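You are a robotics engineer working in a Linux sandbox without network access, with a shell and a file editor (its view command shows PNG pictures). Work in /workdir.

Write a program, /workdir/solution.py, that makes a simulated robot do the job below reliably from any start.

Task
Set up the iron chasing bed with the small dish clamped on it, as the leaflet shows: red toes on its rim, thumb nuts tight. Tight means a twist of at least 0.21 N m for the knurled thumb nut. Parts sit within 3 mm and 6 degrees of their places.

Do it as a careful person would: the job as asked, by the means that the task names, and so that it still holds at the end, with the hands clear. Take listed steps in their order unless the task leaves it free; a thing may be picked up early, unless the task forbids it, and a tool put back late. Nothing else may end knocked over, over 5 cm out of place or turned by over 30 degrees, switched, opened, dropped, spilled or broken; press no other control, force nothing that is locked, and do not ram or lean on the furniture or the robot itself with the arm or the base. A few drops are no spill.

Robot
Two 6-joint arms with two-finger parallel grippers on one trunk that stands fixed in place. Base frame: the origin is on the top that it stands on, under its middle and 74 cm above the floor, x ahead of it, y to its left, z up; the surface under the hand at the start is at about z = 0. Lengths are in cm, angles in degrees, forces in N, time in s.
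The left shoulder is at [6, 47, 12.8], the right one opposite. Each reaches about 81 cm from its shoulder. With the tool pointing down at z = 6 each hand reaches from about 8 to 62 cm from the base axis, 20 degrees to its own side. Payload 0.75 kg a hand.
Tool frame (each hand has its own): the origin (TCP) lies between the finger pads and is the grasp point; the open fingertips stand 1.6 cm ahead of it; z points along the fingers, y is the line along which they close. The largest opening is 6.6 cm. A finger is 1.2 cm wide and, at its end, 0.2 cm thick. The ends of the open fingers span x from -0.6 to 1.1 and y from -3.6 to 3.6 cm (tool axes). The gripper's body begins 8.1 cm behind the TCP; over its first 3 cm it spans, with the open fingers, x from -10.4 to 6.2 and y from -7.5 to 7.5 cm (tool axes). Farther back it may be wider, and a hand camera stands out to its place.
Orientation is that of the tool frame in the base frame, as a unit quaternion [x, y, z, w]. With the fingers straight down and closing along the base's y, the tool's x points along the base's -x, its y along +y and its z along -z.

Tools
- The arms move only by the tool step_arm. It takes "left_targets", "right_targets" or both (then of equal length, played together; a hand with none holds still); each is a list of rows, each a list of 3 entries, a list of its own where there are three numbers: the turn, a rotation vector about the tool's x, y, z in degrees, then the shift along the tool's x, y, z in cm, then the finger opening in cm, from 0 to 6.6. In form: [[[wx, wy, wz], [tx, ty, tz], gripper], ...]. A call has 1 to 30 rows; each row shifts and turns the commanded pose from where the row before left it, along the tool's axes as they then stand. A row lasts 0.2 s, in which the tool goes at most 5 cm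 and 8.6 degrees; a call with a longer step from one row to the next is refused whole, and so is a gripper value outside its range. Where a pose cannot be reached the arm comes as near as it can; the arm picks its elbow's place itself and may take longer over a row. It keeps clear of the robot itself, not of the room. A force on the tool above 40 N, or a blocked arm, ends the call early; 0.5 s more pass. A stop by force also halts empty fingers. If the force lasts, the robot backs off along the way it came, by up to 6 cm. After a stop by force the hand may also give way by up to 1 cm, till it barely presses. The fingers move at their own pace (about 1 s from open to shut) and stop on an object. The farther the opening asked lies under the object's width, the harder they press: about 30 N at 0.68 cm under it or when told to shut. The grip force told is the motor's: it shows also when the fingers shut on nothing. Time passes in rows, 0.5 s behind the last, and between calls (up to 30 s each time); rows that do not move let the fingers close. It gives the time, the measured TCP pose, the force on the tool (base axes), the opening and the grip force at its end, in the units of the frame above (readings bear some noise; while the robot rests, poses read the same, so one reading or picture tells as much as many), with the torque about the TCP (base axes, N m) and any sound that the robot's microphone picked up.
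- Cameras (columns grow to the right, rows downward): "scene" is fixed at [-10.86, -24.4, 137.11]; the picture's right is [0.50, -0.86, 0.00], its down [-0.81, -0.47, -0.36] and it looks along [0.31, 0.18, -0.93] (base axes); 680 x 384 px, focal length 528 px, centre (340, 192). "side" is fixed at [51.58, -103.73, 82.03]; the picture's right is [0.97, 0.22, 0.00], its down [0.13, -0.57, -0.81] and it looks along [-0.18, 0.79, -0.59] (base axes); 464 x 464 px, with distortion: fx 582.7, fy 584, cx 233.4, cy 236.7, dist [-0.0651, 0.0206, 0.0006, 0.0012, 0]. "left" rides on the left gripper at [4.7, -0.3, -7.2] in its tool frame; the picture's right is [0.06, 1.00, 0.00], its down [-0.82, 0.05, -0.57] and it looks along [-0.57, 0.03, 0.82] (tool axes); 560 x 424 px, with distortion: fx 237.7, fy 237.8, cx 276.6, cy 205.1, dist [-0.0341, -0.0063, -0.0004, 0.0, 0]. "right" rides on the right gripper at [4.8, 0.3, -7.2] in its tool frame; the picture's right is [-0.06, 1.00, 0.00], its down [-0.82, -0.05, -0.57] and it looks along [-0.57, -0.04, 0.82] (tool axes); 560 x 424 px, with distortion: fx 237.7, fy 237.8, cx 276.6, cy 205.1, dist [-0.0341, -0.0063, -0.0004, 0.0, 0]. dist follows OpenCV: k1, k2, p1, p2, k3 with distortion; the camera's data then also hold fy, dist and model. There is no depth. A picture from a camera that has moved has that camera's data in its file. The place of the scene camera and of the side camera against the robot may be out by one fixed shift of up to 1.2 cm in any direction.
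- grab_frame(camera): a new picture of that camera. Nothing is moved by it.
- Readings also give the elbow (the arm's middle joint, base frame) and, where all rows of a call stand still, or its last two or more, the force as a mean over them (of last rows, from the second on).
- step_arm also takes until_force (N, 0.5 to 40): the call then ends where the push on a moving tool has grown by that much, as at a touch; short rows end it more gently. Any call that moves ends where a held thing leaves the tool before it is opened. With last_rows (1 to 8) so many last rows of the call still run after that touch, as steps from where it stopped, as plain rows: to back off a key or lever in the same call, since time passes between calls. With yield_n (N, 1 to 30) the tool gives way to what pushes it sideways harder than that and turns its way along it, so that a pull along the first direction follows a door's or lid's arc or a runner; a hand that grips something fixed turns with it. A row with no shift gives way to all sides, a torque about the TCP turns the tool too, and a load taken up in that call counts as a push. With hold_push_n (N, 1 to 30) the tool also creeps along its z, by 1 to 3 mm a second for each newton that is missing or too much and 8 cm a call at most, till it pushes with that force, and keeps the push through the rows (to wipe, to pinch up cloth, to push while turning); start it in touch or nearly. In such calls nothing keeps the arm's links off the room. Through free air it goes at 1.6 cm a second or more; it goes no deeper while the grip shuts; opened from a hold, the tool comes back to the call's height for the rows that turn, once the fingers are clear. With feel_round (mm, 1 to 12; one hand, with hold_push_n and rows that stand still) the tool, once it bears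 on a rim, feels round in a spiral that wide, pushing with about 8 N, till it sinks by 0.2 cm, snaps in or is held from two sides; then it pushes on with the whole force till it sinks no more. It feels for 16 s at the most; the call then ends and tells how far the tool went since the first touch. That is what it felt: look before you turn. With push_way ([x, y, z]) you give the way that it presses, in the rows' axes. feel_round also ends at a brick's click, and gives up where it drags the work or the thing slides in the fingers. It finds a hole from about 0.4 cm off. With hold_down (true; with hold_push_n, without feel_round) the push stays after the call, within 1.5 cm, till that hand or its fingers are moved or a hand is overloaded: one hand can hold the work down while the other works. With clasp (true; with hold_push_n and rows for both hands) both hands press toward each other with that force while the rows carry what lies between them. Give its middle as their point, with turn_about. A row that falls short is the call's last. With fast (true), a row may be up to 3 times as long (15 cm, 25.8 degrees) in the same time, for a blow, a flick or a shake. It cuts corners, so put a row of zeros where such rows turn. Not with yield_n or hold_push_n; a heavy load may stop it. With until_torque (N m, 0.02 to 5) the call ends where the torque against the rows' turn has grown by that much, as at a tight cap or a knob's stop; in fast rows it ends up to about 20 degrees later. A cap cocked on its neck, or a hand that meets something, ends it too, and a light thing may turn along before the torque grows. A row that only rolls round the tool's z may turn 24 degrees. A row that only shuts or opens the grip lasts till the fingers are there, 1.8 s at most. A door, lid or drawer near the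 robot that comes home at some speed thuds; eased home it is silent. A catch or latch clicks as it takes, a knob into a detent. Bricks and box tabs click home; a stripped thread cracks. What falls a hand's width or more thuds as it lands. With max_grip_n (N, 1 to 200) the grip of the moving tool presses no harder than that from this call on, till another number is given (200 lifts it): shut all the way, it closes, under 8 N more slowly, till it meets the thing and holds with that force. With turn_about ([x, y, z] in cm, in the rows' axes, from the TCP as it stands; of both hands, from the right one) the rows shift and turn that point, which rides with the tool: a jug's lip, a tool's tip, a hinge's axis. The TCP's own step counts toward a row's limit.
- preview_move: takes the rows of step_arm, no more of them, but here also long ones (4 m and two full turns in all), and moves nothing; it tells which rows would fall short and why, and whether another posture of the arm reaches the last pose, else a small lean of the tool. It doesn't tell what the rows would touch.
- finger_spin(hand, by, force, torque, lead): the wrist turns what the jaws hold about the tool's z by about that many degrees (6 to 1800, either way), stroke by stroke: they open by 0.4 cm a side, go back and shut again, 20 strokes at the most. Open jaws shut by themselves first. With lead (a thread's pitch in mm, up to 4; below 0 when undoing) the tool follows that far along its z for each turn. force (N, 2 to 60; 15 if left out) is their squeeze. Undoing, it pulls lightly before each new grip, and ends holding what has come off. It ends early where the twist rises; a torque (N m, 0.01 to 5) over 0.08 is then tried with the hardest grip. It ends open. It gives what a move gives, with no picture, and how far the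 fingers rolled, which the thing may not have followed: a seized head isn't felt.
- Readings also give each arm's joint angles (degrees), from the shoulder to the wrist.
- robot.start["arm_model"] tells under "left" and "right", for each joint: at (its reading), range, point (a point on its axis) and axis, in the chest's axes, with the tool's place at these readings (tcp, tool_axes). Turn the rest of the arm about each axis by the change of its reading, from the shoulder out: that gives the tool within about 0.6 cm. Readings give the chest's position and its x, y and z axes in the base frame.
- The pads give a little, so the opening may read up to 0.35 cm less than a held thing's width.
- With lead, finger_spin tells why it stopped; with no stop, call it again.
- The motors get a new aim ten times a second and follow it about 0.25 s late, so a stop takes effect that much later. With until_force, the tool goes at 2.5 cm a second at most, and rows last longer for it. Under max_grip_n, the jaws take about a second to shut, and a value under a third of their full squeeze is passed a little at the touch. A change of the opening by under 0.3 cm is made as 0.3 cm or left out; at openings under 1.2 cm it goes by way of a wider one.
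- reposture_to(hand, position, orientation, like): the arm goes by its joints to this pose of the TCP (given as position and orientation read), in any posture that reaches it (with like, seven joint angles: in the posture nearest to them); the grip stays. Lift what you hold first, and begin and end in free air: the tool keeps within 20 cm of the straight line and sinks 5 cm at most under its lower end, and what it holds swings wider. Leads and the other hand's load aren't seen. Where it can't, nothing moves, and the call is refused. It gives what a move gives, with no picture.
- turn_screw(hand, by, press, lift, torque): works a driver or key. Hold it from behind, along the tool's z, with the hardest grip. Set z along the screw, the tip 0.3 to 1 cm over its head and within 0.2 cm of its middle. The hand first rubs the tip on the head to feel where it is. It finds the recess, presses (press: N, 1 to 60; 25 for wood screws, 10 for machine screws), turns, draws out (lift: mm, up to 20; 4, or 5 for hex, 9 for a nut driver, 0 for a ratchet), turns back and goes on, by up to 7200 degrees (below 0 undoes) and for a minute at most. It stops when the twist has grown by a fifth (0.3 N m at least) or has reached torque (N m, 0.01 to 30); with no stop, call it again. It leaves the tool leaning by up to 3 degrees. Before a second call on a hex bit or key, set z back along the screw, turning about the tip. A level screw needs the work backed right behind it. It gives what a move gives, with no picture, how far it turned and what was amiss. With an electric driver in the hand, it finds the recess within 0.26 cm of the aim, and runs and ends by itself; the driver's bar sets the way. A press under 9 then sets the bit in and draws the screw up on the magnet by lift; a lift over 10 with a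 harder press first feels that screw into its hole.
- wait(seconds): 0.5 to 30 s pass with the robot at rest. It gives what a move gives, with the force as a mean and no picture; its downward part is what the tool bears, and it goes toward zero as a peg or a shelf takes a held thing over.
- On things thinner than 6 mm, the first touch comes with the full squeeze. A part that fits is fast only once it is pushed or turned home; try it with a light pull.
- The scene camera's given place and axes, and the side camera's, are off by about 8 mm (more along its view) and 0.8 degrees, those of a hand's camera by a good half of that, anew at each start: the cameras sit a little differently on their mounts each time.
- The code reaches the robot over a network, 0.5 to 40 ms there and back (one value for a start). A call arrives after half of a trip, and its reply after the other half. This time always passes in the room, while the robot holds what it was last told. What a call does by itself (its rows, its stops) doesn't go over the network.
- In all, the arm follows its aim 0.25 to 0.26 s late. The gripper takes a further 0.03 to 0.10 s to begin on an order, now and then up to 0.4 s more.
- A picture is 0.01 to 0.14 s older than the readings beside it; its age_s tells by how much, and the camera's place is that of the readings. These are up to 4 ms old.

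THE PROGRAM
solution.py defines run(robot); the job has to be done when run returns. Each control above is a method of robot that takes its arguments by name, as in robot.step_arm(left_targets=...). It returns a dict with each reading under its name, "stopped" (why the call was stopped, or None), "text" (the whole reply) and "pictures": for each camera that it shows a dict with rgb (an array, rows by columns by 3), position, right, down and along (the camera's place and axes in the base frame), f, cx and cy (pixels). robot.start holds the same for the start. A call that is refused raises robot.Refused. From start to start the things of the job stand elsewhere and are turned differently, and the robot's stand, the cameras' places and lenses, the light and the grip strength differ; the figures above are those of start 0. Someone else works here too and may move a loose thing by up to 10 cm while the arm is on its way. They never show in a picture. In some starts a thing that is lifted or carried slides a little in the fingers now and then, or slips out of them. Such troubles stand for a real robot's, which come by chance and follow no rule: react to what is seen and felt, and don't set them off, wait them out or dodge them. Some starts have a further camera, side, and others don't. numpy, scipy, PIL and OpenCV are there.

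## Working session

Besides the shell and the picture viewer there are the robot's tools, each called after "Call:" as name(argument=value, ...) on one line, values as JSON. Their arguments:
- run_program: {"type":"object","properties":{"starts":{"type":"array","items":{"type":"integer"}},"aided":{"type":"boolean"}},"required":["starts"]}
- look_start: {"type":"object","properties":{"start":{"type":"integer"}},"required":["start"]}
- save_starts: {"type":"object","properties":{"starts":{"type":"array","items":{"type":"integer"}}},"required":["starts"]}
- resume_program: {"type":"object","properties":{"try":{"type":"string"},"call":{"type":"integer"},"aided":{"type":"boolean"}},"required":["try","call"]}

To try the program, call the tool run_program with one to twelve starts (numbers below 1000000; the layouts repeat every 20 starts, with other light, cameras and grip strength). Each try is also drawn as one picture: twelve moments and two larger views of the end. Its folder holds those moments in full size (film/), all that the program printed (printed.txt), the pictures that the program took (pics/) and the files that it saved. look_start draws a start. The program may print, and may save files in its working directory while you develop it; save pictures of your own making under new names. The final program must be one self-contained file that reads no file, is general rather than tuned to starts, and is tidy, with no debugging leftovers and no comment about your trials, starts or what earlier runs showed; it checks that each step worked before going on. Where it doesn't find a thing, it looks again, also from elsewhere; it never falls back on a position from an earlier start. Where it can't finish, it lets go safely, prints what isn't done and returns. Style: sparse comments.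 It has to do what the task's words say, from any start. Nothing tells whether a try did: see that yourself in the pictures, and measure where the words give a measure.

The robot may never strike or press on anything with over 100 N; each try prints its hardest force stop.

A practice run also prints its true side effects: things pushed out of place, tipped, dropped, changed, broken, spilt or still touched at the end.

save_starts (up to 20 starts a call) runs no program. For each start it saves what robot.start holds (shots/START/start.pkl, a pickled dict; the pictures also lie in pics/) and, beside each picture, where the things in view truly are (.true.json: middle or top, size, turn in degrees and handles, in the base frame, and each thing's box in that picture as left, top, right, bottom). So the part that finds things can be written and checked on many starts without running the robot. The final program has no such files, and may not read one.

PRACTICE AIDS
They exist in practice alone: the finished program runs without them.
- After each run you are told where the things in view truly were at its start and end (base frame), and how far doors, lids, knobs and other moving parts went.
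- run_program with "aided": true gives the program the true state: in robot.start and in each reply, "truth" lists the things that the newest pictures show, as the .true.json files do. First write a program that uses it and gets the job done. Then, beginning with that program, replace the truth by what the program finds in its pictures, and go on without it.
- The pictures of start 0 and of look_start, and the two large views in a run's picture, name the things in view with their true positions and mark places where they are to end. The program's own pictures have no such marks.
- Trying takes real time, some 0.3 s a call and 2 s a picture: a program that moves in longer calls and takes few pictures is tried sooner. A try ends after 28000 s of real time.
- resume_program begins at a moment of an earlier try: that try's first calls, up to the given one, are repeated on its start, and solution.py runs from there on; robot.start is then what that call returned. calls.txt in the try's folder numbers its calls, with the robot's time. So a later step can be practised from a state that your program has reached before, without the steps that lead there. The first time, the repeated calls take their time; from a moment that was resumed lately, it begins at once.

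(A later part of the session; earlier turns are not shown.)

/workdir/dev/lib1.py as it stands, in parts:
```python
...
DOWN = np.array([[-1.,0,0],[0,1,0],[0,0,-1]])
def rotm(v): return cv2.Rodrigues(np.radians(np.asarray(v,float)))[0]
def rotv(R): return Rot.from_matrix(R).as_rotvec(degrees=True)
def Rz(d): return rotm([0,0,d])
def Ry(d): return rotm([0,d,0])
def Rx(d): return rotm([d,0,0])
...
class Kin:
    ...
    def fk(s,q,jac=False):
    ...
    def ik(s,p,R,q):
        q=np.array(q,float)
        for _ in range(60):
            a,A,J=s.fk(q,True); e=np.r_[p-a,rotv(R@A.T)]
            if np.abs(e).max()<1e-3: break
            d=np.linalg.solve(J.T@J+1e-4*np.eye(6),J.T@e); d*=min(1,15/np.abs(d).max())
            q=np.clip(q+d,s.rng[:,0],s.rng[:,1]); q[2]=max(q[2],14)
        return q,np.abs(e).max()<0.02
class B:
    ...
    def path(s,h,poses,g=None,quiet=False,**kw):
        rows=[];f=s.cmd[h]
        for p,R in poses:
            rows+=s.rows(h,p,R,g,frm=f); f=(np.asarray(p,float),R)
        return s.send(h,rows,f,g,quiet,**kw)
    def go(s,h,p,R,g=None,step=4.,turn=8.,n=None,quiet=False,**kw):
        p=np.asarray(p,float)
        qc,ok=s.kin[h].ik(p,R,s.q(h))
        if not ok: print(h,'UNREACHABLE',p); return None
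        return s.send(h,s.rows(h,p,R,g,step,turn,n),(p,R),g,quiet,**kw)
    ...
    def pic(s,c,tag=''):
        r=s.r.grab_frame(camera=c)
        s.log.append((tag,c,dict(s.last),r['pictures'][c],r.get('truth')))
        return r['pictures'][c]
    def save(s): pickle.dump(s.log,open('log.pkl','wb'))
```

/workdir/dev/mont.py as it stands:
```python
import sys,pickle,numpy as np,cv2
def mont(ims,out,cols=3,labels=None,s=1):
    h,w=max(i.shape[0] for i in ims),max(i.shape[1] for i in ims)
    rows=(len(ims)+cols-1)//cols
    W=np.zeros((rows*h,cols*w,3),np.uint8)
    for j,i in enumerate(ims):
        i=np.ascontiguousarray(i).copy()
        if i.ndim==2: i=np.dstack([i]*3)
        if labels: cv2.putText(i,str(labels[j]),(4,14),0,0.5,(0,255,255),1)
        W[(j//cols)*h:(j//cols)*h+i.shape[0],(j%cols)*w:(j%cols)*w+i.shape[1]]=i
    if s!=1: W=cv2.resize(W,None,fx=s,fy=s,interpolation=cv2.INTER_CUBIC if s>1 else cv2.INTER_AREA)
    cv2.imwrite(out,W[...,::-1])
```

```bash
cd /workdir; cat $(ls -d runs/* | tail -1)/printed.txt | cut -c1-250
```

```text
right go [ 28. -35.  26.] err [0.27 0.08 0.01] rot [ 0.46 -0.11 -0.34] dq [-0.4   0.32 -0.25  0.38 -0.31 -0.05] F [4.9, 3.0, 1.9] op 6.61 
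left go [36.  8. 19.] err [-0.13  0.07  0.15] rot [0.35 0.21 0.31] dq [ 0.07 -0.02 -0.3   0.01  0.66  0.32] F [-4.1, 4.5, -2.1] op 6.61 
left go [36.  8. 14.] err [ 0.06 -0.15  0.38] rot [-0.1  -0.21  0.2 ] dq [ 0.07  0.16 -1.03 -0.1   0.71  0.22] F [3.2, -3.8, 4.5] op 6.61 
axis 0
left go [36.2  8.  14. ] err [-0.11 -0.03  0.21] rot [0.  0.  0.1] dq [ 0.16 -0.11 -0.17  0.    0.23  0.3 ] F [-1.0, 1.4, -0.1] op 6.61 
left go [36.4  8.  14. ] err [-0.2   0.03  0.21] rot [0.  0.  0.1] dq [ 0.24 -0.4   0.19  0.01  0.15  0.28] F [-7.6, 8.5, -3.6] op 6.61 
left go [36.6  8.  14. ] err [-0.23  0.01  0.15] rot [0.  0.  0.1] dq [ 0.22 -0.38  0.36  0.01 -0.04  0.37] F [-7.2, 9.4, -3.0] op 6.61 
left go [36.8  8.  14. ] err [-0.27 -0.01  0.16] rot [-0.05 -0.1   0.1 ] dq [ 0.3  -0.46  0.33  0.01 -0.02  0.35] F [-6.9, 8.9, -3.5] op 6.61 
left go [36.6  8.  14. ] err [-0.04  0.    0.17] rot [-0.05 -0.1   0.1 ] dq [ 0.02 -0.18 -0.14  0.01  0.17  0.17] F [-3.3, 3.7, -1.0] op 6.61 
left go [36.4  8.  14. ] err [0.16 0.   0.16] rot [-0.05 -0.1   0.1 ] dq [-0.16  0.21 -0.61  0.01  0.35 -0.02] F [2.2, -3.2, 2.3] op 6.61 
left go [36.2  8.  14. ] err [ 0.18 -0.01 -0.08] rot [0.2  0.16 0.1 ] dq [-0.14  0.49 -0.67  0.    0.43 -0.1 ] F [4.9, -6.5, 1.9] op 6.61 
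left go [36.  8. 14.] err [ 0.21  0.01 -0.32] rot [0.4  0.32 0.1 ] dq [-0.23  0.76 -0.63  0.    0.41 -0.08] F [6.4, -7.6, 1.7] op 6.61 
left go [35.8  8.  14. ] err [ 0.22  0.   -0.55] rot [0.55 0.37 0.1 ] dq [-0.21  1.04 -0.58  0.    0.29 -0.07] F [7.6, -9.9, 1.3] op 6.61 
left go [35.6  8.  14. ] err [ 0.23  0.03 -0.82] rot [0.8  0.64 0.2 ] dq [-0.2   1.21 -0.42  0.    0.26 -0.05] F [8.4, -11.1, 1.3] op 6.61 
left go [35.4  8.  14. ] err [ 0.28 -0.04 -0.8 ] rot [0.8  0.64 0.2 ] dq [-0.19  1.38 -0.86  0.    0.43 -0.04] F [7.9, -11.4, 0.1] op 6.61 
left go [35.2  8.  14. ] err [ 0.3  -0.02 -0.82] rot [0.91 0.59 0.2 ] dq [-0.27  1.44 -0.8   0.    0.4  -0.13] F [8.6, -11.1, 2.0] op 6.61 
left go [35.  8. 14.] err [ 0.26 -0.09 -0.76] rot [0.75 0.53 0.2 ] dq [-0.16  1.41 -0.83  0.    0.37 -0.02] F [8.7, -11.5, 0.8] op 6.61 
left go [34.8  8.  14. ] err [ 0.28 -0.08 -0.75] rot [0.8  0.64 0.1 ] dq [-0.25  1.47 -0.95  0.    0.43 -0.11] F [8.2, -10.6, 0.4] op 6.61 
left go [35.  8. 14.] err [ 0.07 -0.07 -0.74] rot [0.8  0.64 0.1 ] dq [-0.06  1.11 -0.43  0.    0.27  0.08] F [6.7, -8.9, 1.3] op 6.61 
left go [35.2  8.  14. ] err [-0.12 -0.07 -0.73] rot [0.8  0.64 0.1 ] dq [0.13 0.84 0.   0.   0.1  0.27] F [-1.1, 0.7, -3.5] op 6.61 
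left go [35.4  8.  14. ] err [-0.15 -0.06 -0.57] rot [0.45 0.42 0.2 ] dq [ 0.21  0.58  0.14  0.   -0.07  0.36] F [-2.0, 4.2, -3.5] op 6.61 
left go [35.6  8.  14. ] err [-0.19 -0.04 -0.38] rot [0.4  0.32 0.2 ] dq [ 0.2   0.31  0.18  0.   -0.04  0.45] F [-4.9, 5.6, -3.8] op 6.61 
left go [35.8  8.  14. ] err [-0.21 -0.06 -0.11] rot [0.2  0.16 0.2 ] dq [ 0.19  0.04  0.22  0.   -0.01  0.43] F [-6.0, 7.4, -3.0] op 6.61 
left go [36.  8. 14.] err [-0.24  0.01  0.04] rot [0.05 0.1  0.2 ] dq [ 0.27 -0.24  0.27  0.01  0.01  0.42] F [-6.0, 8.9, -3.1] op 6.61 
axis 1
left go [36.   8.2 14. ] err [-0.05 -0.13  0.18] rot [0.  0.  0.2] dq [ 0.21  0.12 -0.51  0.    0.34  0.36] F [0.5, -1.4, 0.8] op 6.61 
left go [36.   8.4 14. ] err [-0.07 -0.28  0.05] rot [0.05 0.1  0.1 ] dq [ 0.26  0.47 -0.89  0.01  0.57  0.4 ] F [3.5, -5.0, 2.8] op 6.61 
left go [36.   8.6 14. ] err [-0.03 -0.27 -0.28] rot [0.4  0.32 0.1 ] dq [ 0.2   0.82 -0.76  0.01  0.39  0.35] F [6.0, -7.8, 2.8] op 6.61 
left go [36.   8.8 14. ] err [-0.04 -0.25 -0.61] rot [0.6  0.48 0.1 ] dq [ 0.25  1.17 -0.73  0.01  0.31  0.29] F [7.2, -9.9, 1.2] op 6.61 
left go [36.   8.6 14. ] err [-0.01  0.   -0.62] rot [0.6  0.48 0.1 ] dq [ 0.    0.82 -0.06  0.01  0.09  0.15] F [0.8, -1.6, -1.0] op 6.61 
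left go [36.   8.4 14. ] err [ 0.03  0.13 -0.39] rot [0.45 0.42 0.1 ] dq [-0.14  0.47  0.11  0.01  0.17  0.  ] F [-3.4, 4.8, -4.2] op 6.61 
left go [36.   8.2 14. ] err [ 0.04  0.17 -0.18] rot [0.2  0.16 0.1 ] dq [-0.19  0.12  0.29  0.    0.04 -0.04] F [-5.7, 6.0, -2.2] op 6.61 
left go [36.  8. 14.] err [0.02 0.19 0.09] rot [0.  0.  0.1] dq [-0.13 -0.24  0.27  0.    0.01 -0.08] F [-6.3, 8.6, -2.4] op 6.61 
left go [36.   7.8 14. ] err [0.04 0.21 0.11] rot [0.  0.  0.1] dq [-0.17 -0.4   0.36  0.   -0.02 -0.03] F [-7.3, 9.9, -2.0] op 6.61 
left go [36.   7.6 14. ] err [0.05 0.23 0.13] rot [0.  0.  0.1] dq [-0.21 -0.36  0.37  0.    0.04 -0.07] F [-6.6, 9.4, -1.9] op 6.61 
left go [36.   7.4 14. ] err [0.01 0.16 0.16] rot [-0.05 -0.1   0.2 ] dq [-0.15 -0.43  0.37  0.    0.   -0.01] F [-6.1, 9.2, -2.9] op 6.61 
left go [36.   7.2 14. ] err [0.05 0.21 0.21] rot [-0.05 -0.1   0.2 ] dq [-0.19 -0.4   0.29  0.    0.06  0.06] F [-7.4, 10.0, -2.3] op 6.61 
left go [36.  7. 14.] err [0.09 0.22 0.11] rot [0.  0.  0.2] dq [-0.23 -0.37  0.31  0.   -0.09 -0.08] F [-7.6, 10.0, -3.7] op 6.61 
left go [36.   6.8 14. ] err [0.01 0.17 0.1 ] rot [0.  0.  0.2] dq [-0.17 -0.35  0.35  0.   -0.05 -0.02] F [-7.8, 10.7, -3.9] op 6.61 
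left go [36.  7. 14.] err [ 0.02 -0.04  0.11] rot [0.  0.  0.2] dq [-0.03  0.03 -0.28  0.    0.2   0.12] F [-2.4, 3.4, -1.1] op 6.61 
left go [36.   7.2 14. ] err [-0.01 -0.2  -0.01] rot [0.05 0.1  0.2 ] dq [ 0.11  0.4  -0.71  0.    0.35  0.26] F [4.5, -5.6, 3.2] op 6.61 
left go [36.   7.4 14. ] err [-0.04 -0.24 -0.31] rot [0.25 0.26 0.2 ] dq [ 0.25  0.77 -0.72  0.    0.3   0.39] F [5.4, -8.0, 2.4] op 6.61 
left go [36.   7.6 14. ] err [ 0.03 -0.26 -0.49] rot [0.55 0.37 0.2 ] dq [ 0.09  1.14 -1.03  0.    0.54  0.33] F [7.4, -10.1, 3.0] op 6.61 
left go [36.   7.8 14. ] err [-0.01 -0.24 -0.88] rot [0.8  0.64 0.2 ] dq [ 0.23  1.5  -0.83  0.    0.38  0.38] F [8.3, -11.0, 1.7] op 6.61 
left go [36.  8. 14.] err [ 0.02 -0.23 -0.85] rot [0.85 0.74 0.2 ] dq [ 0.17  1.46 -0.83  0.    0.41  0.32] F [8.8, -11.7, 2.3] op 6.61 
axis 2
left go [36.   8.  14.2] err [ 0.03 -0.22 -1.04] rot [0.85 0.74 0.2 ] dq [ 0.17  1.5  -0.5   0.    0.05  0.32] F [5.6, -6.9, -1.6] op 6.61 
left go [36.   8.  14.4] err [-0.01 -0.18 -1.03] rot [0.8  0.64 0.2 ] dq [ 0.07  1.33 -0.18  0.   -0.11  0.32] F [4.8, -6.4, -1.7] op 6.61 
left go [36.   8.  14.6] err [-0.06 -0.07 -1.19] rot [1.  0.8 0.2] dq [ 0.07  1.26  0.15  0.   -0.07  0.32] F [2.6, -2.9, -2.4] op 6.61 
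left go [36.   8.  14.8] err [-0.14 -0.03 -1.24] rot [1.25 1.06 0.2 ] dq [ 0.07  1.29  0.29  0.   -0.04  0.22] F [0.4, -1.1, -4.6] op 6.61 
left go [36.   8.  14.6] err [-0.14 -0.03 -1.01] rot [1.2  0.96 0.2 ] dq [ 0.07  1.26 -0.15  0.    0.33  0.22] F [2.0, -3.1, -2.5] op 6.61 
left go [36.   8.  14.4] err [-0.07 -0.08 -0.78] rot [1.  0.8 0.2] dq [ 0.07  1.23 -0.48  0.    0.49  0.22] F [4.0, -5.4, -1.0] op 6.61 
left go [36.   8.  14.2] err [ 0.04 -0.19 -0.61] rot [0.6  0.48 0.2 ] dq [ 0.07  1.2  -0.7   0.    0.35  0.22] F [7.1, -11.0, 1.8] op 6.61 
left go [36.  8. 14.] err [ 0.   -0.14 -0.62] rot [0.75 0.53 0.2 ] dq [ 0.07  1.16 -0.63  0.    0.41  0.22] F [6.8, -10.6, 2.2] op 6.61 
left go [36.   8.  13.8] err [ 0.01 -0.17 -0.55] rot [0.6  0.48 0.2 ] dq [ 0.07  1.02 -0.74  0.    0.47  0.22] F [7.3, -10.4, 2.3] op 6.61 
left go [36.   8.  13.6] err [ 0.03 -0.18 -0.42] rot [0.6  0.48 0.2 ] dq [ 0.07  0.98 -0.86  0.    0.53  0.22] F [6.9, -8.6, 3.0] op 6.61 
left go [36.   8.  13.4] err [ 0.03 -0.2  -0.37] rot [0.4  0.32 0.2 ] dq [ 0.07  0.93 -0.87  0.    0.48  0.22] F [7.1, -8.5, 1.4] op 6.61 
left go [36.   8.  13.2] err [ 0.01 -0.17 -0.4 ] rot [0.45 0.42 0.2 ] dq [ 0.07  0.89 -0.67  0.    0.33  0.22] F [5.3, -9.0, 2.0] op 6.61 
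left go [36.  8. 13.] err [ 0.02 -0.17 -0.25] rot [0.4  0.32 0.2 ] dq [ 0.07  0.84 -0.87  0.    0.48  0.22] F [5.4, -8.4, 1.7] op 6.61 
left go [36.   8.  12.8] err [ 0.04 -0.19 -0.24] rot [0.25 0.26 0.2 ] dq [ 0.07  0.78 -0.77  0.    0.43  0.22] F [5.1, -7.0, 2.1] op 6.61 
left go [36.  8. 13.] err [ 0.03 -0.17 -0.44] rot [0.4  0.32 0.2 ] dq [ 0.07  0.84 -0.47  0.    0.08  0.22] F [3.4, -3.5, -0.8] op 6.61 
left go [36.   8.  13.2] err [-0.04 -0.07 -0.63] rot [0.6  0.48 0.2 ] dq [ 0.07  0.89 -0.17  0.    0.13  0.22] F [1.1, -1.5, -1.9] op 6.61 
left go [36.   8.  13.4] err [-0.12  0.02 -0.81] rot [0.85 0.74 0.2 ] dq [0.07 0.83 0.13 0.   0.08 0.22] F [-1.6, 1.8, -4.1] op 6.61 
left go [36.   8.  13.6] err [-0.14  0.04 -0.96] rot [0.85 0.74 0.2 ] dq [ 0.07  0.88  0.34  0.   -0.07  0.22] F [-1.7, 1.8, -4.5] op 6.61 
left go [36.   8.  13.8] err [-0.13  0.03 -0.91] rot [0.85 0.74 0.2 ] dq [ 0.07  0.92  0.26  0.   -0.03  0.22] F [-1.4, 1.9, -4.5] op 6.61 
left go [36.  8. 14.] err [-0.13  0.06 -1.  ] rot [1.  0.8 0.2] dq [0.07 0.96 0.37 0.   0.01 0.22] F [-0.9, 0.9, -4.3] op 6.61 
wait
[-0.11  0.03 -0.83]
left go [36.  8. 14.] err [ 0.09 -0.19 -0.72] rot [ 0.8   0.64 -0.16] dq [ 0.07  1.36 -0.83  0.1   0.41 -0.18] F [7.7, -11.4, 2.0] op 6.61 
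dither 1.0
left go [36.  8. 14.] err [-0.11 -0.   -0.61] rot [ 0.8   0.64 -0.05] dq [ 0.07  0.76 -0.13  0.1   0.31  0.02] F [2.6, -3.3, -1.5] op 6.61 
left go [36.  8. 14.] err [-0.24  0.19  0.08] rot [0.  0.  0.1] dq [ 0.07 -0.64  0.87  0.   -0.19  0.22] F [-5.8, 7.6, -3.1] op 6.61 
dither 1.0
left go [36.  8. 14.] err [ 0.   -0.05  0.05] rot [ 0.    0.   -0.05] dq [ 0.07  0.16 -0.33  0.    0.21  0.02] F [0.9, -1.0, 1.1] op 6.61 
left go [36.  8. 14.] err [-0.01 -0.18 -0.79] rot [0.85 0.74 0.2 ] dq [ 0.07  1.36 -0.73  0.    0.41  0.32] F [8.4, -11.1, 1.1] op 6.61 
dither 1.0
left go [36.  8. 14.] err [ 0.02  0.09 -0.38] rot [ 0.55  0.37 -0.05] dq [-0.03  0.46 -0.03 -0.1   0.21 -0.08] F [-2.6, 3.8, -2.2] op 6.61 
left go [36.  8. 14.] err [ 0.01 -0.2  -0.71] rot [ 0.91  0.59 -0.57] dq [ 0.17  1.36 -0.93  0.    0.61 -0.38] F [8.1, -11.4, 1.9] op 6.61 
dither 1.5
left go [36.  8. 14.] err [-0.01  0.04 -0.26] rot [0.3  0.11 0.1 ] dq [ 0.07  0.26  0.07 -0.09  0.01  0.12] F [-0.7, 0.5, -0.5] op 6.61 
left go [36.  8. 14.] err [-0.27  0.15  0.1 ] rot [ 0.06 -0.15  0.31] dq [ 0.17 -0.84  1.17 -0.1  -0.49  0.52] F [-5.9, 8.9, -2.6] op 6.61 
dither 1.5
left go [36.  8. 14.] err [-0.04 -0.06 -0.15] rot [ 0.05  0.1  -0.05] dq [ 0.07  0.26 -0.03  0.01  0.01  0.02] F [0.4, -1.0, -0.6] op 6.61 
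left go [36.  8. 14.] err [ 0.07 -0.02 -0.78] rot [0.91 0.59 0.31] dq [-0.03  1.16 -0.43 -0.1   0.31  0.22] F [8.2, -11.2, 1.4] op 6.61 
dither 1.5
left go [36.  8. 14.] err [-0.16  0.02 -0.28] rot [ 0.45  0.42 -0.05] dq [0.17 0.26 0.07 0.   0.31 0.02] F [-2.4, 2.9, -1.8] op 6.61 
left go [36.  8. 14.] err [ 0.   -0.17 -0.78] rot [ 0.7   0.69 -0.41] dq [ 0.07  1.26 -0.63  0.1   0.41 -0.28] F [6.9, -10.7, 1.1] op 6.61 
dither 2.0
left go [36.  8. 14.] err [-0.04  0.05 -0.23] rot [ 0.35  0.21 -0.05] dq [-0.03  0.26  0.07 -0.1   0.11  0.02] F [-0.5, -0.9, 0.3] op 6.61 
left go [36.  8. 14.] err [-0.19  0.13  0.14] rot [ 0.06 -0.15  0.2 ] dq [ 0.17 -0.54  0.57 -0.1  -0.09  0.32] F [-6.3, 8.1, -2.2] op 6.61 
dither 2.0
left go [36.  8. 14.] err [-0.03  0.05 -0.32] rot [ 0.3   0.11 -0.05] dq [ 0.07  0.16  0.27 -0.1  -0.19 -0.08] F [-1.0, 1.8, -1.2] op 6.61 
left go [36.  8. 14.] err [-0.07 -0.1  -0.79] rot [0.86 0.48 0.1 ] dq [ 0.17  1.06 -0.23 -0.2   0.21  0.32] F [8.4, -10.5, 1.7] op 6.61 
dither 2.0
left go [36.  8. 14.] err [-0.1   0.08 -0.29] rot [ 0.51  0.27 -0.05] dq [ 0.07  0.16  0.17 -0.09  0.11  0.12] F [0.6, -2.8, 0.2] op 6.61 
clock: 104.4
left_position: [35.9, 8.08, 13.71]
left_orientation: [0.423, 0.906, 0.003, -0.004]
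left_force: [0.6, -2.8, 0.2]
left_moment: [0.18, 0.06, 0.0]
left_opening: 6.61
left_finger_force: 0.0
left_joint angles: [52.5, 28.1, 0.0, 67.1, -0.1, 85.3, 2.5]
left_elbow: [17.81, 31.62, 36.51]
right_position: [27.91, -35.13, 26.02]
right_orientation: [0.004, 1.0, 0.004, -0.001]
right_force: [0.5, -0.1, 0.1]
right_moment: [0.01, -0.01, -0.03]
right_opening: 6.61
right_finger_force: 0.0
right_joint angles: [28.0, -20.6, 0.0, 104.8, 0.5, 95.6, 28.4]
right_elbow: [1.61, -49.3, 42.99]
left joints allow a turn about the tool's z of: [170.0, -170.0]
chest position: [0.01, 0.02, 12.81]
chest axes: [[1.0, 0.0, 0.0], [0.0, 1.0, 0.0], [0.0, 0.0, 1.0]]
left hand would fall short: row 3, 4, 5 (row 3: the arm is stretched; short by 1.6 cm and 0.0 degrees; no clear posture reaches the last pose from here)
left go [50.  0. 14.] err [-7.13  4.    0.31] rot [-0.3  -0.37  0.2 ] dq [  2.68 -16.3    5.8    3.38 -19.9   10.18] F [-8.4, 9.3, -1.7] op 6.61 ['left hand out of reach, approached as far as the arm can: row 3 (row 3: the arm is stretched; short by 
dict_keys(['stopped', 'text', 'clock', 'left_position', 'left_orientation', 'left_force', 'left_moment', 'left_opening', 'left_finger_force', 'left_joint angles', 'left_elbow', 'left hand out of reach, approached as far as the arm can', 'right_positi
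```

```bash
cd /workdir; python3 - <<'E'
import sys; sys.path.insert(0,'dev')
from mont import *
L=pickle.load(open('runs/003_start4/log.pkl','rb'))
idx=[22,23,24,25,26,27]
g=lambda im:(255*(im/255.)**0.6).astype(np.uint8)
mont([g(L[i][3]['rgb']) for i in idx],'/tmp/m.png',labels=[L[i][0] for i in idx])
L2=pickle.load(open('runs/003_start16/log.pkl','rb'))
c=[L[8][3]['rgb'][300:424,220:360],L[22][3]['rgb'][130:254,170:310],L[22][3]['rgb'][130:254,310:450],L[25][3]['rgb'][130:254,215:355],L[27][3]['rgb'][130:254,215:355],L[31][3]['rgb'][130:254,140:280]]
mont([g(x) for x in c],'/tmp/m2.png',s=4)
E
```

```text
(no output)
```

View /tmp/m.png

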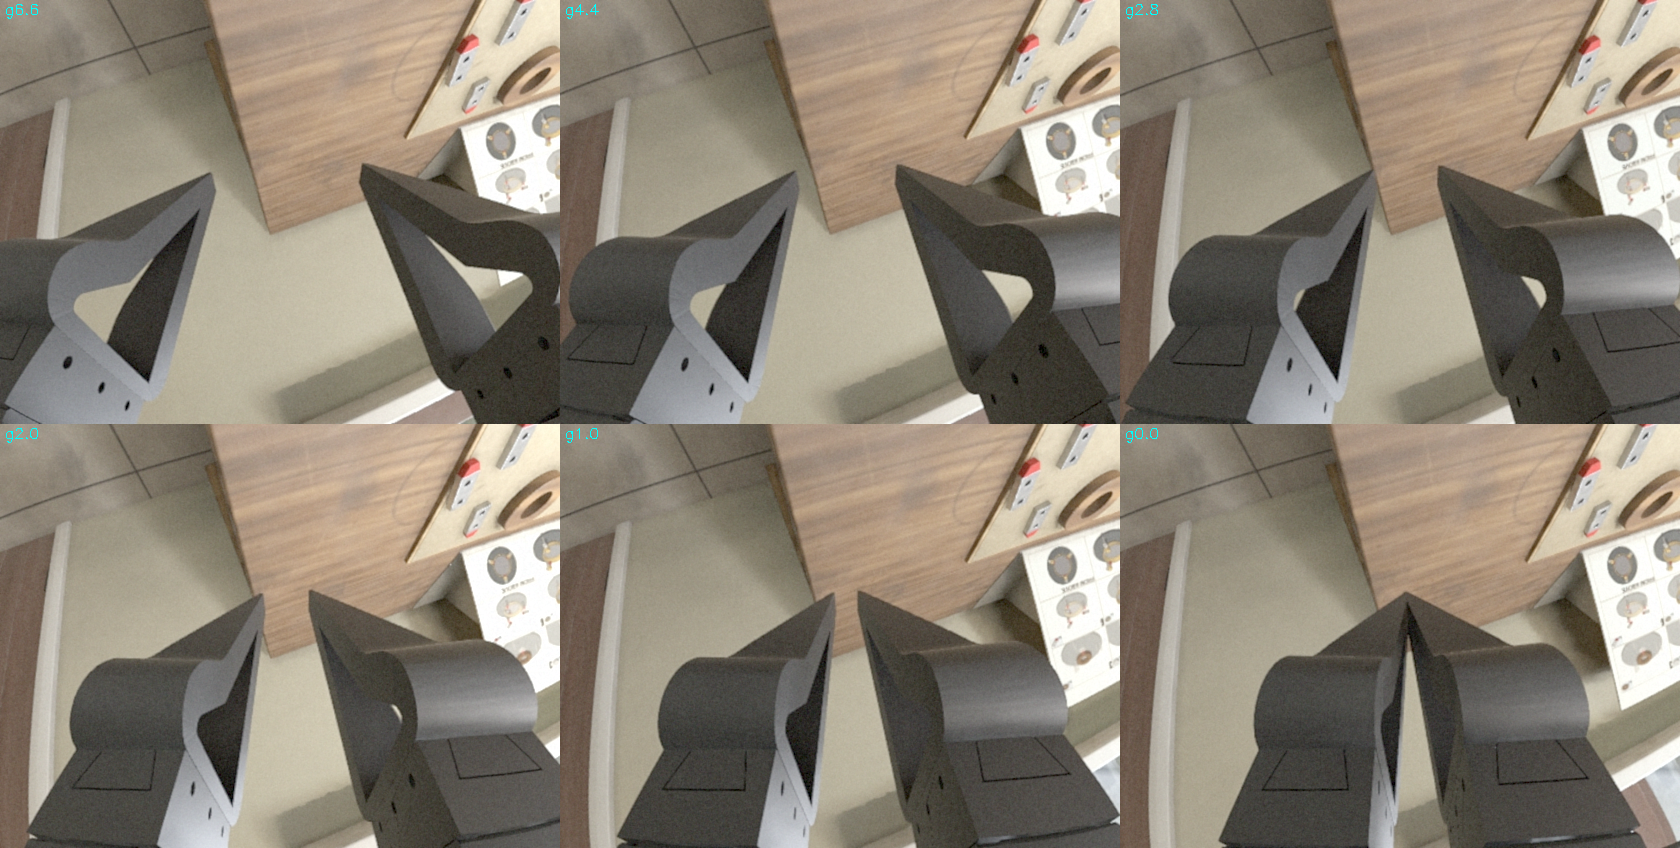

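View /tmp/m2.png

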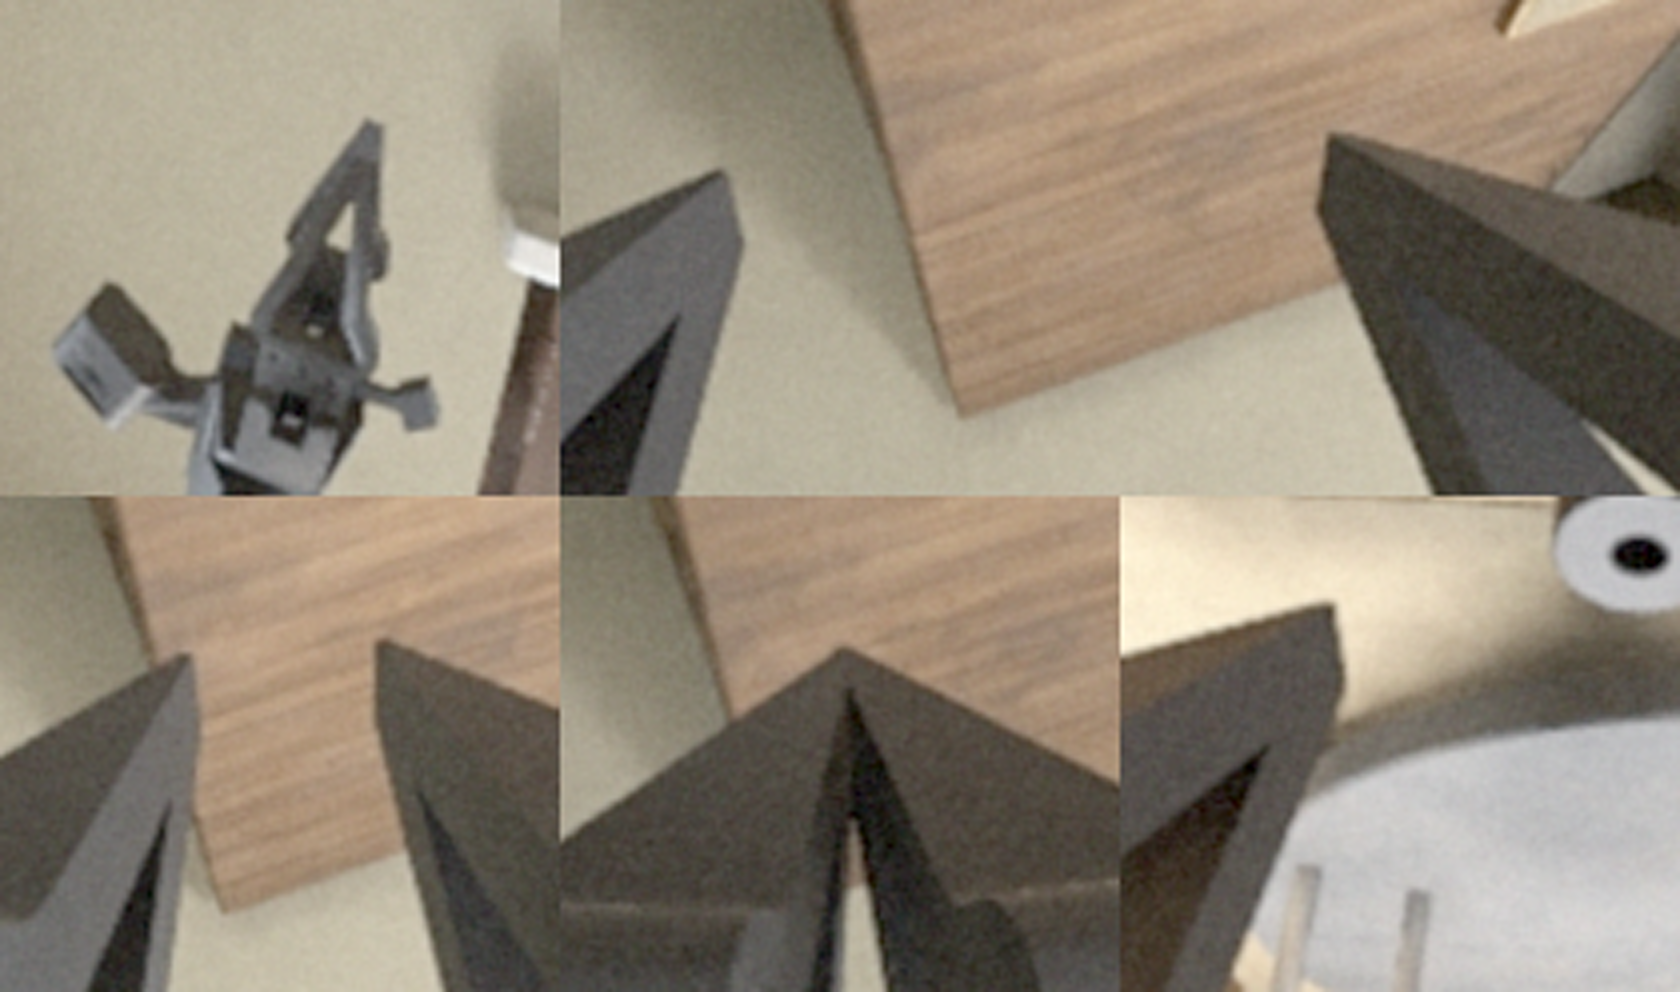

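```bash
cd /workdir; cat dev/lib1.py > solution.py; cat >> solution.py <<'E'
CAM=np.array([4.7,0,-7.2])
def run(robot):
    b=B(robot)
    b.go('left',[28,35,26],DOWN); b.go('right',[28,-35,26],DOWN)
    b.pic('scene','scene'); T=b.log[-1][4]
    bed=np.array([t for t in T if 'bed' in t['name']][0]['centre']); bed[2]=3
    rng=np.random.default_rng(1)
    for h,sg,N in(('left',1,26),('right',-1,12)):
        S=np.array([6,47*sg]); az=np.degrees(np.arctan2(*(bed[:2]-S)[::-1]))
        n=0
        b.go(h,[28,20*sg,24],Rz(az)@DOWN)
        for tries in range(2000):
            R=Rz(az)@Ry(rng.uniform(-30,12))@Rx(rng.uniform(-20,20))@Rz(rng.uniform(-100,100))@DOWN
            a=R@np.array([-0.33,0,0.94]); p=bed+np.r_[rng.uniform(-3,3,2),0]-a*rng.uniform(17,32)-R@CAM
            q,ok=b.kin[h].ik(p,R,b.q(h))
            if not ok or p[2]<12.5 or q[2]<30 or q[4]<25 or q[1]<-20 or p[0]>46: continue
            p0,R0=b.cmd[h]; rv=rotv(R0.T@R)
            if not all(b.kin[h].ik(p0+(p-p0)*t,R0@rotm(rv*t),q)[1] for t in(.25,.5,.75)): continue
            b.go(h,p,R); b.pic(h,'bed'); n+=1
            if n in(3,9) and h=='left':
                for d in(2,-2):
                    b.path(h,[b.kin[h].fk(q+d*1.5),(p,R)]); b.pic(h,'bed')
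            if n>=N: break
        b.go(h,[28,20*sg,24],Rz(az)@DOWN)
        for t in T:
            c=np.array(t['centre'])
            if not any(k in t['name'] for k in(('pillar','dish') if h=='left' else ('stake','ring','finger','nut'))): continue
            az=np.degrees(np.arctan2(*(c[:2]-S)[::-1]))
            R0=Rz(az)@DOWN
            if b.go(h,c+[0,0,11],R0) is None: continue
            b.go(h,c+[0,0,5],R0); b.pic(h,t['name'])
            if np.linalg.norm(c[:2]-S)>24:
                R=Rz(az)@Ry(-30)@DOWN
                b.go(h,c+[0,0,1]-R[:,2]*4,R); b.pic(h,t['name'])
                R=Rz(az+70)@Ry(-15)@DOWN
                if b.go(h,c+[0,0,1]-R[:,2]*4,R): b.pic(h,t['name'])
            b.go(h,c+[0,0,11],R0)
        b.go(h,[28,35*sg,26],DOWN)
    b.save()
E
```

```text
(no output)
```

Call:
run_program(starts=[4,2], aided=true)

```text
start 4: the program ran to its end; ended at 206 s after 185 calls; force stops 0; side effects: none; picture: runs/005_start4/film.png
truly, at the start (base frame, cm): iron chasing bed middle [36.0, 7.5, 4.7], turned -88.0 degrees; round steel stake middle [34.8, -9.0, 1.8], turned 82.0 degrees; wooden backing ring middle [45.1, -12.8, 1.8], turned -88.0 degrees; small scribed dish middle [41.7, 37.5, 2.0], turned -72.0 degrees; clamp pillar middle [19.5, 4.3, 1.8], turned 140.0 degrees; red-toed clamp finger middle [35.1, -25.0, 1.5], turned 11.0 degrees; clamp pillar middle [20.1, 41.8, 2.8], turned -63.0 degrees; red-toed clamp finger middle [46.0, -22.3, 1.5], turned -162.0 degrees; clamp pillar middle [21.0, 23.5, 2.8], turned 132.0 degrees; red-toed clamp finger middle [39.2, -29.3, 1.5], turned 17.0 degrees; knurled thumb nut middle [27.1, -30.7, 1.9], turned -8.0 degrees; knurled thumb nut middle [26.0, -12.3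, 1.9], turned -73.0 degrees; knurled thumb nut middle [17.1, -20.7, 0.9], turned -108.0 degrees; beige felt board middle [36.0, 7.5, 0.5], turned -88.0 degrees; leaflet middle [64.7, 3.8, 13.3], turned -90.0 degrees
truly, at the end (base frame, cm): iron chasing bed middle [36.0, 7.5, 4.7], turned -88.0 degrees; round steel stake middle [34.8, -9.0, 1.8], turned 82.0 degrees; wooden backing ring middle [45.1, -12.8, 1.8], turned -88.0 degrees; small scribed dish middle [41.7, 37.5, 2.0], turned -72.0 degrees; clamp pillar middle [19.5, 4.3, 1.8], turned 140.0 degrees; red-toed clamp finger middle [35.1, -25.0, 1.5], turned 11.0 degrees; clamp pillar middle [20.1, 41.8, 2.8], turned -63.0 degrees; red-toed clamp finger middle [46.0, -22.3, 1.5], turned -162.0 degrees; clamp pillar middle [21.0, 23.5, 2.8], turned 132.0 degrees; red-toed clamp finger middle [39.2, -29.3, 1.5], turned 17.0 degrees; knurled thumb nut middle [27.1, -30.7, 1.9], turned -8.0 degrees; knurled thumb nut middle [26.0, -12.3, 1.9], turned -73.0 degrees; knurled thumb nut middle [17.1, -20.7, 0.9], turned -108.0 degrees; beige felt board middle [36.0, 7.5, 0.5], turned -88.0 degrees
.61 
right go [ 39.2 -29.3  12.5] err [-0.21  0.04 -0.23] rot [ 1.17  0.06 -0.16] dq [-0.37 -0.54  1.18  1.11 -1.09 -0.56] F [-4.4, -2.8, -1.8] op 6.61 
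right go [ 27.1 -30.7  12.9] err [ 0.2   0.36 -0.08] rot [ 0.87 -0.07 -0.35] dq [-0.1   0.32 -0.15  0.71 -0.91  0.03] F [3.9, 4.3, 0.0] op 6.61 
right go [ 27.1 -30.7   6.9] err [0.09 0.35 0.51] rot [ 1.16 -0.57 -0.35] dq [-0.   -0.78 -0.32  0.71 -0.16  0.04] F [1.0, 0.3, 3.4] op 6.61 
right go [ 25.52 -31.92   6.36] err [0.07 0.28 0.06] rot [ 0.68  0.17 -0.68] dq [ 0.49  0.33 -0.23 -0.17 -0.44  1.4 ] F [4.9, 2.2, -0.7] op 6.61 
right go [ 27.41 -31.69   6.76] err [-0.25  0.22 -0.07] rot [ 1.37 -0.13 -0.76] dq [-0.26 -0.53  0.98  1.74 -1.01 -0.91] F [-4.6, -2.6, 0.1] op 6.61 
right go [ 27.1 -30.7  12.9] err [-0.28  0.03 -0.17] rot [ 1.34 -0.03  0.02] dq [-0.3  -0.78  1.15  1.01 -1.11 -0.67] F [-3.0, -2.4, -2.9] op 6.61 
right go [ 26.  -12.3  12.9] err [-0.17 -0.09  0.26] rot [ 0.53 -0.22 -0.55] dq [ 0.05 -0.86  0.67  0.11 -0.46  0.54] F [-2.8, -6.2, -1.6] op 6.61 
right go [ 26.  -12.3   6.9] err [0.04 0.39 0.79] rot [ 1.05 -0.45 -0.45] dq [ 0.15 -0.68 -0.63  0.11  0.26  0.54] F [-0.6, 0.4, 3.6] op 6.61 
right go [ 25.   -14.03   6.36] err [ 0.17  0.28 -0.15] rot [ 0.13 -0.08 -0.6 ] dq [ 0.14  0.72 -0.44 -1.18 -0.33  1.82] F [3.9, 6.2, -3.0] op 6.61 
right go [ 26.67 -13.09   6.76] err [-0.08  0.13  0.32] rot [ 0.87 -0.4  -0.6 ] dq [ 0.17 -0.69  0.42  0.38 -0.81  0.33] F [-4.1, -4.7, -0.8] op 6.61 
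right go [ 26.  -12.3  12.9] err [-0.06 -0.04  0.23] rot [ 0.8  -0.47 -0.3 ] dq [ 0.05 -0.76  0.67  0.01 -0.76  0.34] F [-3.4, -7.1, -1.9] op 6.61 
right go [ 17.1 -20.7  11.9] err [ 0.09  0.31 -0.03] rot [ 0.38 -0.16 -0.37] dq [ 0.07  0.33 -0.27  0.01 -0.52  0.34] F [2.5, 5.8, 0.0] op 6.61 
right go [ 17.1 -20.7   5.9] err [0.1  0.42 0.45] rot [ 1.36 -0.61 -0.12] dq [ 0.17 -0.71 -0.27 -0.09 -0.56  0.34] F [0.3, 0.6, 2.7] op 6.61 
right go [ 16.32 -22.54   5.36] err [0.14 0.41 0.01] rot [ 0.32 -0.29 -0.56] dq [ 0.56  0.89 -0.51 -2.36 -0.83  3.2 ] F [2.0, 5.4, -0.7] op 6.61 
right go [ 17.86 -21.4    5.76] err [-0.1   0.13  0.08] rot [ 0.96 -0.52 -0.86] dq [ 0.29 -0.73  0.69  0.44 -1.28  0.51] F [-2.5, -4.1, -0.6] op 6.61 
right go [ 17.1 -20.7  11.9] err [-0.05  0.    0.04] rot [ 0.7  -0.64 -0.21] dq [ 0.27 -0.67  0.63 -0.29 -0.92  0.54] F [-1.0, -4.5, -2.6] op 6.61 
right go [ 28. -35.  26.] err [-0.35 -0.09 -0.4 ] rot [ 1.03 -0.23  0.11] dq [-0.41 -1.18  1.76  0.78 -1.22 -0.36] F [-2.8, -1.8, -4.2] op 6.61

start 2: the program ran to its end; ended at 195 s after 181 calls; force stops 0; side effects: none; picture: runs/005_start2/film.png
truly, at the start (base frame, cm): iron chasing bed middle [31.0, 2.5, 4.7], turned -90.0 degrees; round steel stake middle [42.6, -36.5, 1.5], turned 67.0 degrees; wooden backing ring middle [39.5, -18.0, 1.8], turned -90.0 degrees; small scribed dish middle [27.3, 32.2, 2.0], turned -100.0 degrees; clamp pillar middle [14.4, 11.7, 1.8], turned 155.0 degrees; red-toed clamp finger middle [27.4, -20.0, 1.5], turned 163.0 degrees; clamp pillar middle [12.5, -1.6, 0.9], turned 94.0 degrees; red-toed clamp finger middle [46.9, -29.4, 0.9], turned -90.0 degrees; clamp pillar middle [14.6, 25.9, 1.8], turned 95.0 degrees; red-toed clamp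 finger middle [32.5, -29.0, 1.5], turned 88.0 degrees; knurled thumb nut middle [19.7, -22.6, 1.9], turned 105.0 degrees; knurled thumb nut middle [18.1, -36.9, 1.3], turned 179.0 degrees; knurled thumb nut middle [12.8, -15.5, 0.9], turned 62.0 degrees; beige felt board middle [31.0, 2.5, 0.5], turned -90.0 degrees; leaflet middle [57.9, 4.0, 13.3], turned -90.0 degrees
truly, at the end (base frame, cm): iron chasing bed middle [31.0, 2.5, 4.7], turned -90.0 degrees; round steel stake middle [42.6, -36.5, 1.5], turned 67.0 degrees; wooden backing ring middle [39.5, -18.0, 1.8], turned -90.0 degrees; small scribed dish middle [27.3, 32.2, 2.0], turned -100.0 degrees; clamp pillar middle [14.4, 11.7, 1.8], turned 155.0 degrees; red-toed clamp finger middle [27.4, -20.0, 1.5], turned 163.0 degrees; clamp pillar middle [12.5, -1.6, 0.9], turned 94.0 degrees; red-toed clamp finger middle [50.2, -23.6, 0.5], turned -90.0 degrees; clamp pillar middle [14.6, 25.9, 1.8], turned 95.0 degrees; red-toed clamp finger middle [32.5, -29.0, 1.5], turned 88.0 degrees; knurled thumb nut middle [19.7, -22.6, 1.9], turned 105.0 degrees; knurled thumb nut middle [18.1, -36.9, 1.3], turned 179.0 degrees; knurled thumb nut middle [12.8, -15.5, 0.9], turned 62.0 degrees; beige felt board middle [31.0, 2.5, 0.5], turned -90.0 degrees
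1.95 -0.98  2.62] F [3.2, 4.6, -0.3] op 6.6 ['hardest press of base, trunk or arm so far: 43 N', 'stops so far: 1']
right go [ 20.37 -23.39   6.76] err [-0.01  0.09 -0.15] rot [ 0.67 -0.48 -0.56] dq [ 0.01 -0.29  0.66  0.43 -1.25 -0.05] F [-3.1, -3.8, -2.1] op 6.6 ['hardest press of base, trunk or arm so far: 43 N', 'stops so far: 1']
right go [ 19.7 -22.6  12.9] err [-0.06 -0.02 -0.21] rot [ 0.35 -0.59 -0.27] dq [ 0.33 -0.28  0.66 -0.4  -1.02  0.77] F [-3.0, -5.3, -2.8] op 6.6 ['hardest press of base, trunk or arm so far: 43 N', 'stops so far: 1']
right go [ 18.1 -36.9  12.3] err [ 0.24  0.68 -0.03] rot [ 0.82 -0.92 -0.34] dq [ 1.27  0.48 -0.18  0.1  -1.54  1.58] F [3.4, 2.6, 1.7] op 6.6 ['hardest press of base, trunk or arm so far: 43 N', 'stops so far: 1']
right go [ 18.1 -36.9   6.3] err [0.28 0.43 0.38] rot [ 0.93 -0.88 -0.23] dq [ 0.37 -0.5  -0.5   0.2  -0.34  0.58] F [0.5, 0.9, 2.6] op 6.6 ['hardest press of base, trunk or arm so far: 43 N', 'stops so far: 1']
right go [ 18.1 -36.9  12.3] err [-0.23 -0.08 -0.52] rot [ 0.33 -0.25 -0.23] dq [ 0.17 -0.52  1.32  0.1  -1.14  0.38] F [-0.9, 0.5, -4.2] op 6.6 ['hardest press of base, trunk or arm so far: 43 N', 'stops so far: 1']
right go [ 12.8 -15.5  11.9] err [ 0.08 -0.17 -0.29] rot [-0.07 -0.64 -0.89] dq [ 0.19 -0.15  0.74 -0.7  -0.73  1.36] F [-0.9, -5.8, -1.9] op 6.6 ['hardest press of base, trunk or arm so far: 43 N', 'stops so far: 1']
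right go [ 12.8 -15.5   5.9] err [0.14 0.46 0.32] rot [ 0.65 -0.8  -0.25] dq [ 0.19 -0.03 -0.76 -0.7  -0.06  0.77] F [-0.5, 1.6, 3.4] op 6.6 ['hardest press of base, trunk or arm so far: 43 N', 'stops so far: 1']
right go [ 12.38 -17.45   5.36] err [ 0.3   0.41 -0.28] rot [-0.27 -0.42 -0.88] dq [ 0.3   1.51 -0.79 -3.85 -0.45  4.52] F [1.6, 5.4, -3.1] op 6.6 ['hardest press of base, trunk or arm so far: 43 N', 'stops so far: 1']
right go [ 13.68 -16.05   5.76] err [ 0.21  0.04 -0.18] rot [ 0.26 -0.69 -0.93] dq [ 0.03 -0.08  0.44 -0.41 -1.14  0.94] F [-2.5, -5.3, -0.4] op 6.6 ['hardest press of base, trunk or arm so far: 43 N', 'stops so far: 1']
right go [ 12.8 -15.5  11.9] err [ 0.12  0.08 -0.38] rot [ 0.27 -0.52 -0.32] dq [ 0.19  0.25  0.54 -0.6  -1.13  0.66] F [-1.2, -4.2, -1.8] op 6.6 ['hardest press of base, trunk or arm so far: 43 N', 'stops so far: 1']
right go [ 28. -35.  26.] err [-0.42 -0.2  -0.49] rot [0.34 0.   0.11] dq [-0.29 -1.07  1.84  0.38 -0.9  -0.24] F [-2.0, -1.0, -4.4] op 6.6 ['hardest press of base, trunk or arm so far: 43 N', 'stops so far: 1']
```

```bash
cd /workdir; ls runs; grep -h -E "UNREACH|stopped|reach" runs/005*/printed.txt | cut -c1-300
```

```text
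002_start0
003_start16
003_start4
004_start0
005_start2
005_start4
left go [25.66 33.34  6.46] err [ 0.25 -0.28  0.04] rot [4.53 7.24 0.48] dq [ 0.1   5.35 -6.57  0.22  9.78  0.52] F [-3.3, 1.6, -1.5] op 6.6 ['the left upper arm leant on something, up to 43 N', 'hardest press of base, trunk or arm so far: 43 N', 'stops so far: 1', 'stopped in row 4 (left hand): the
```

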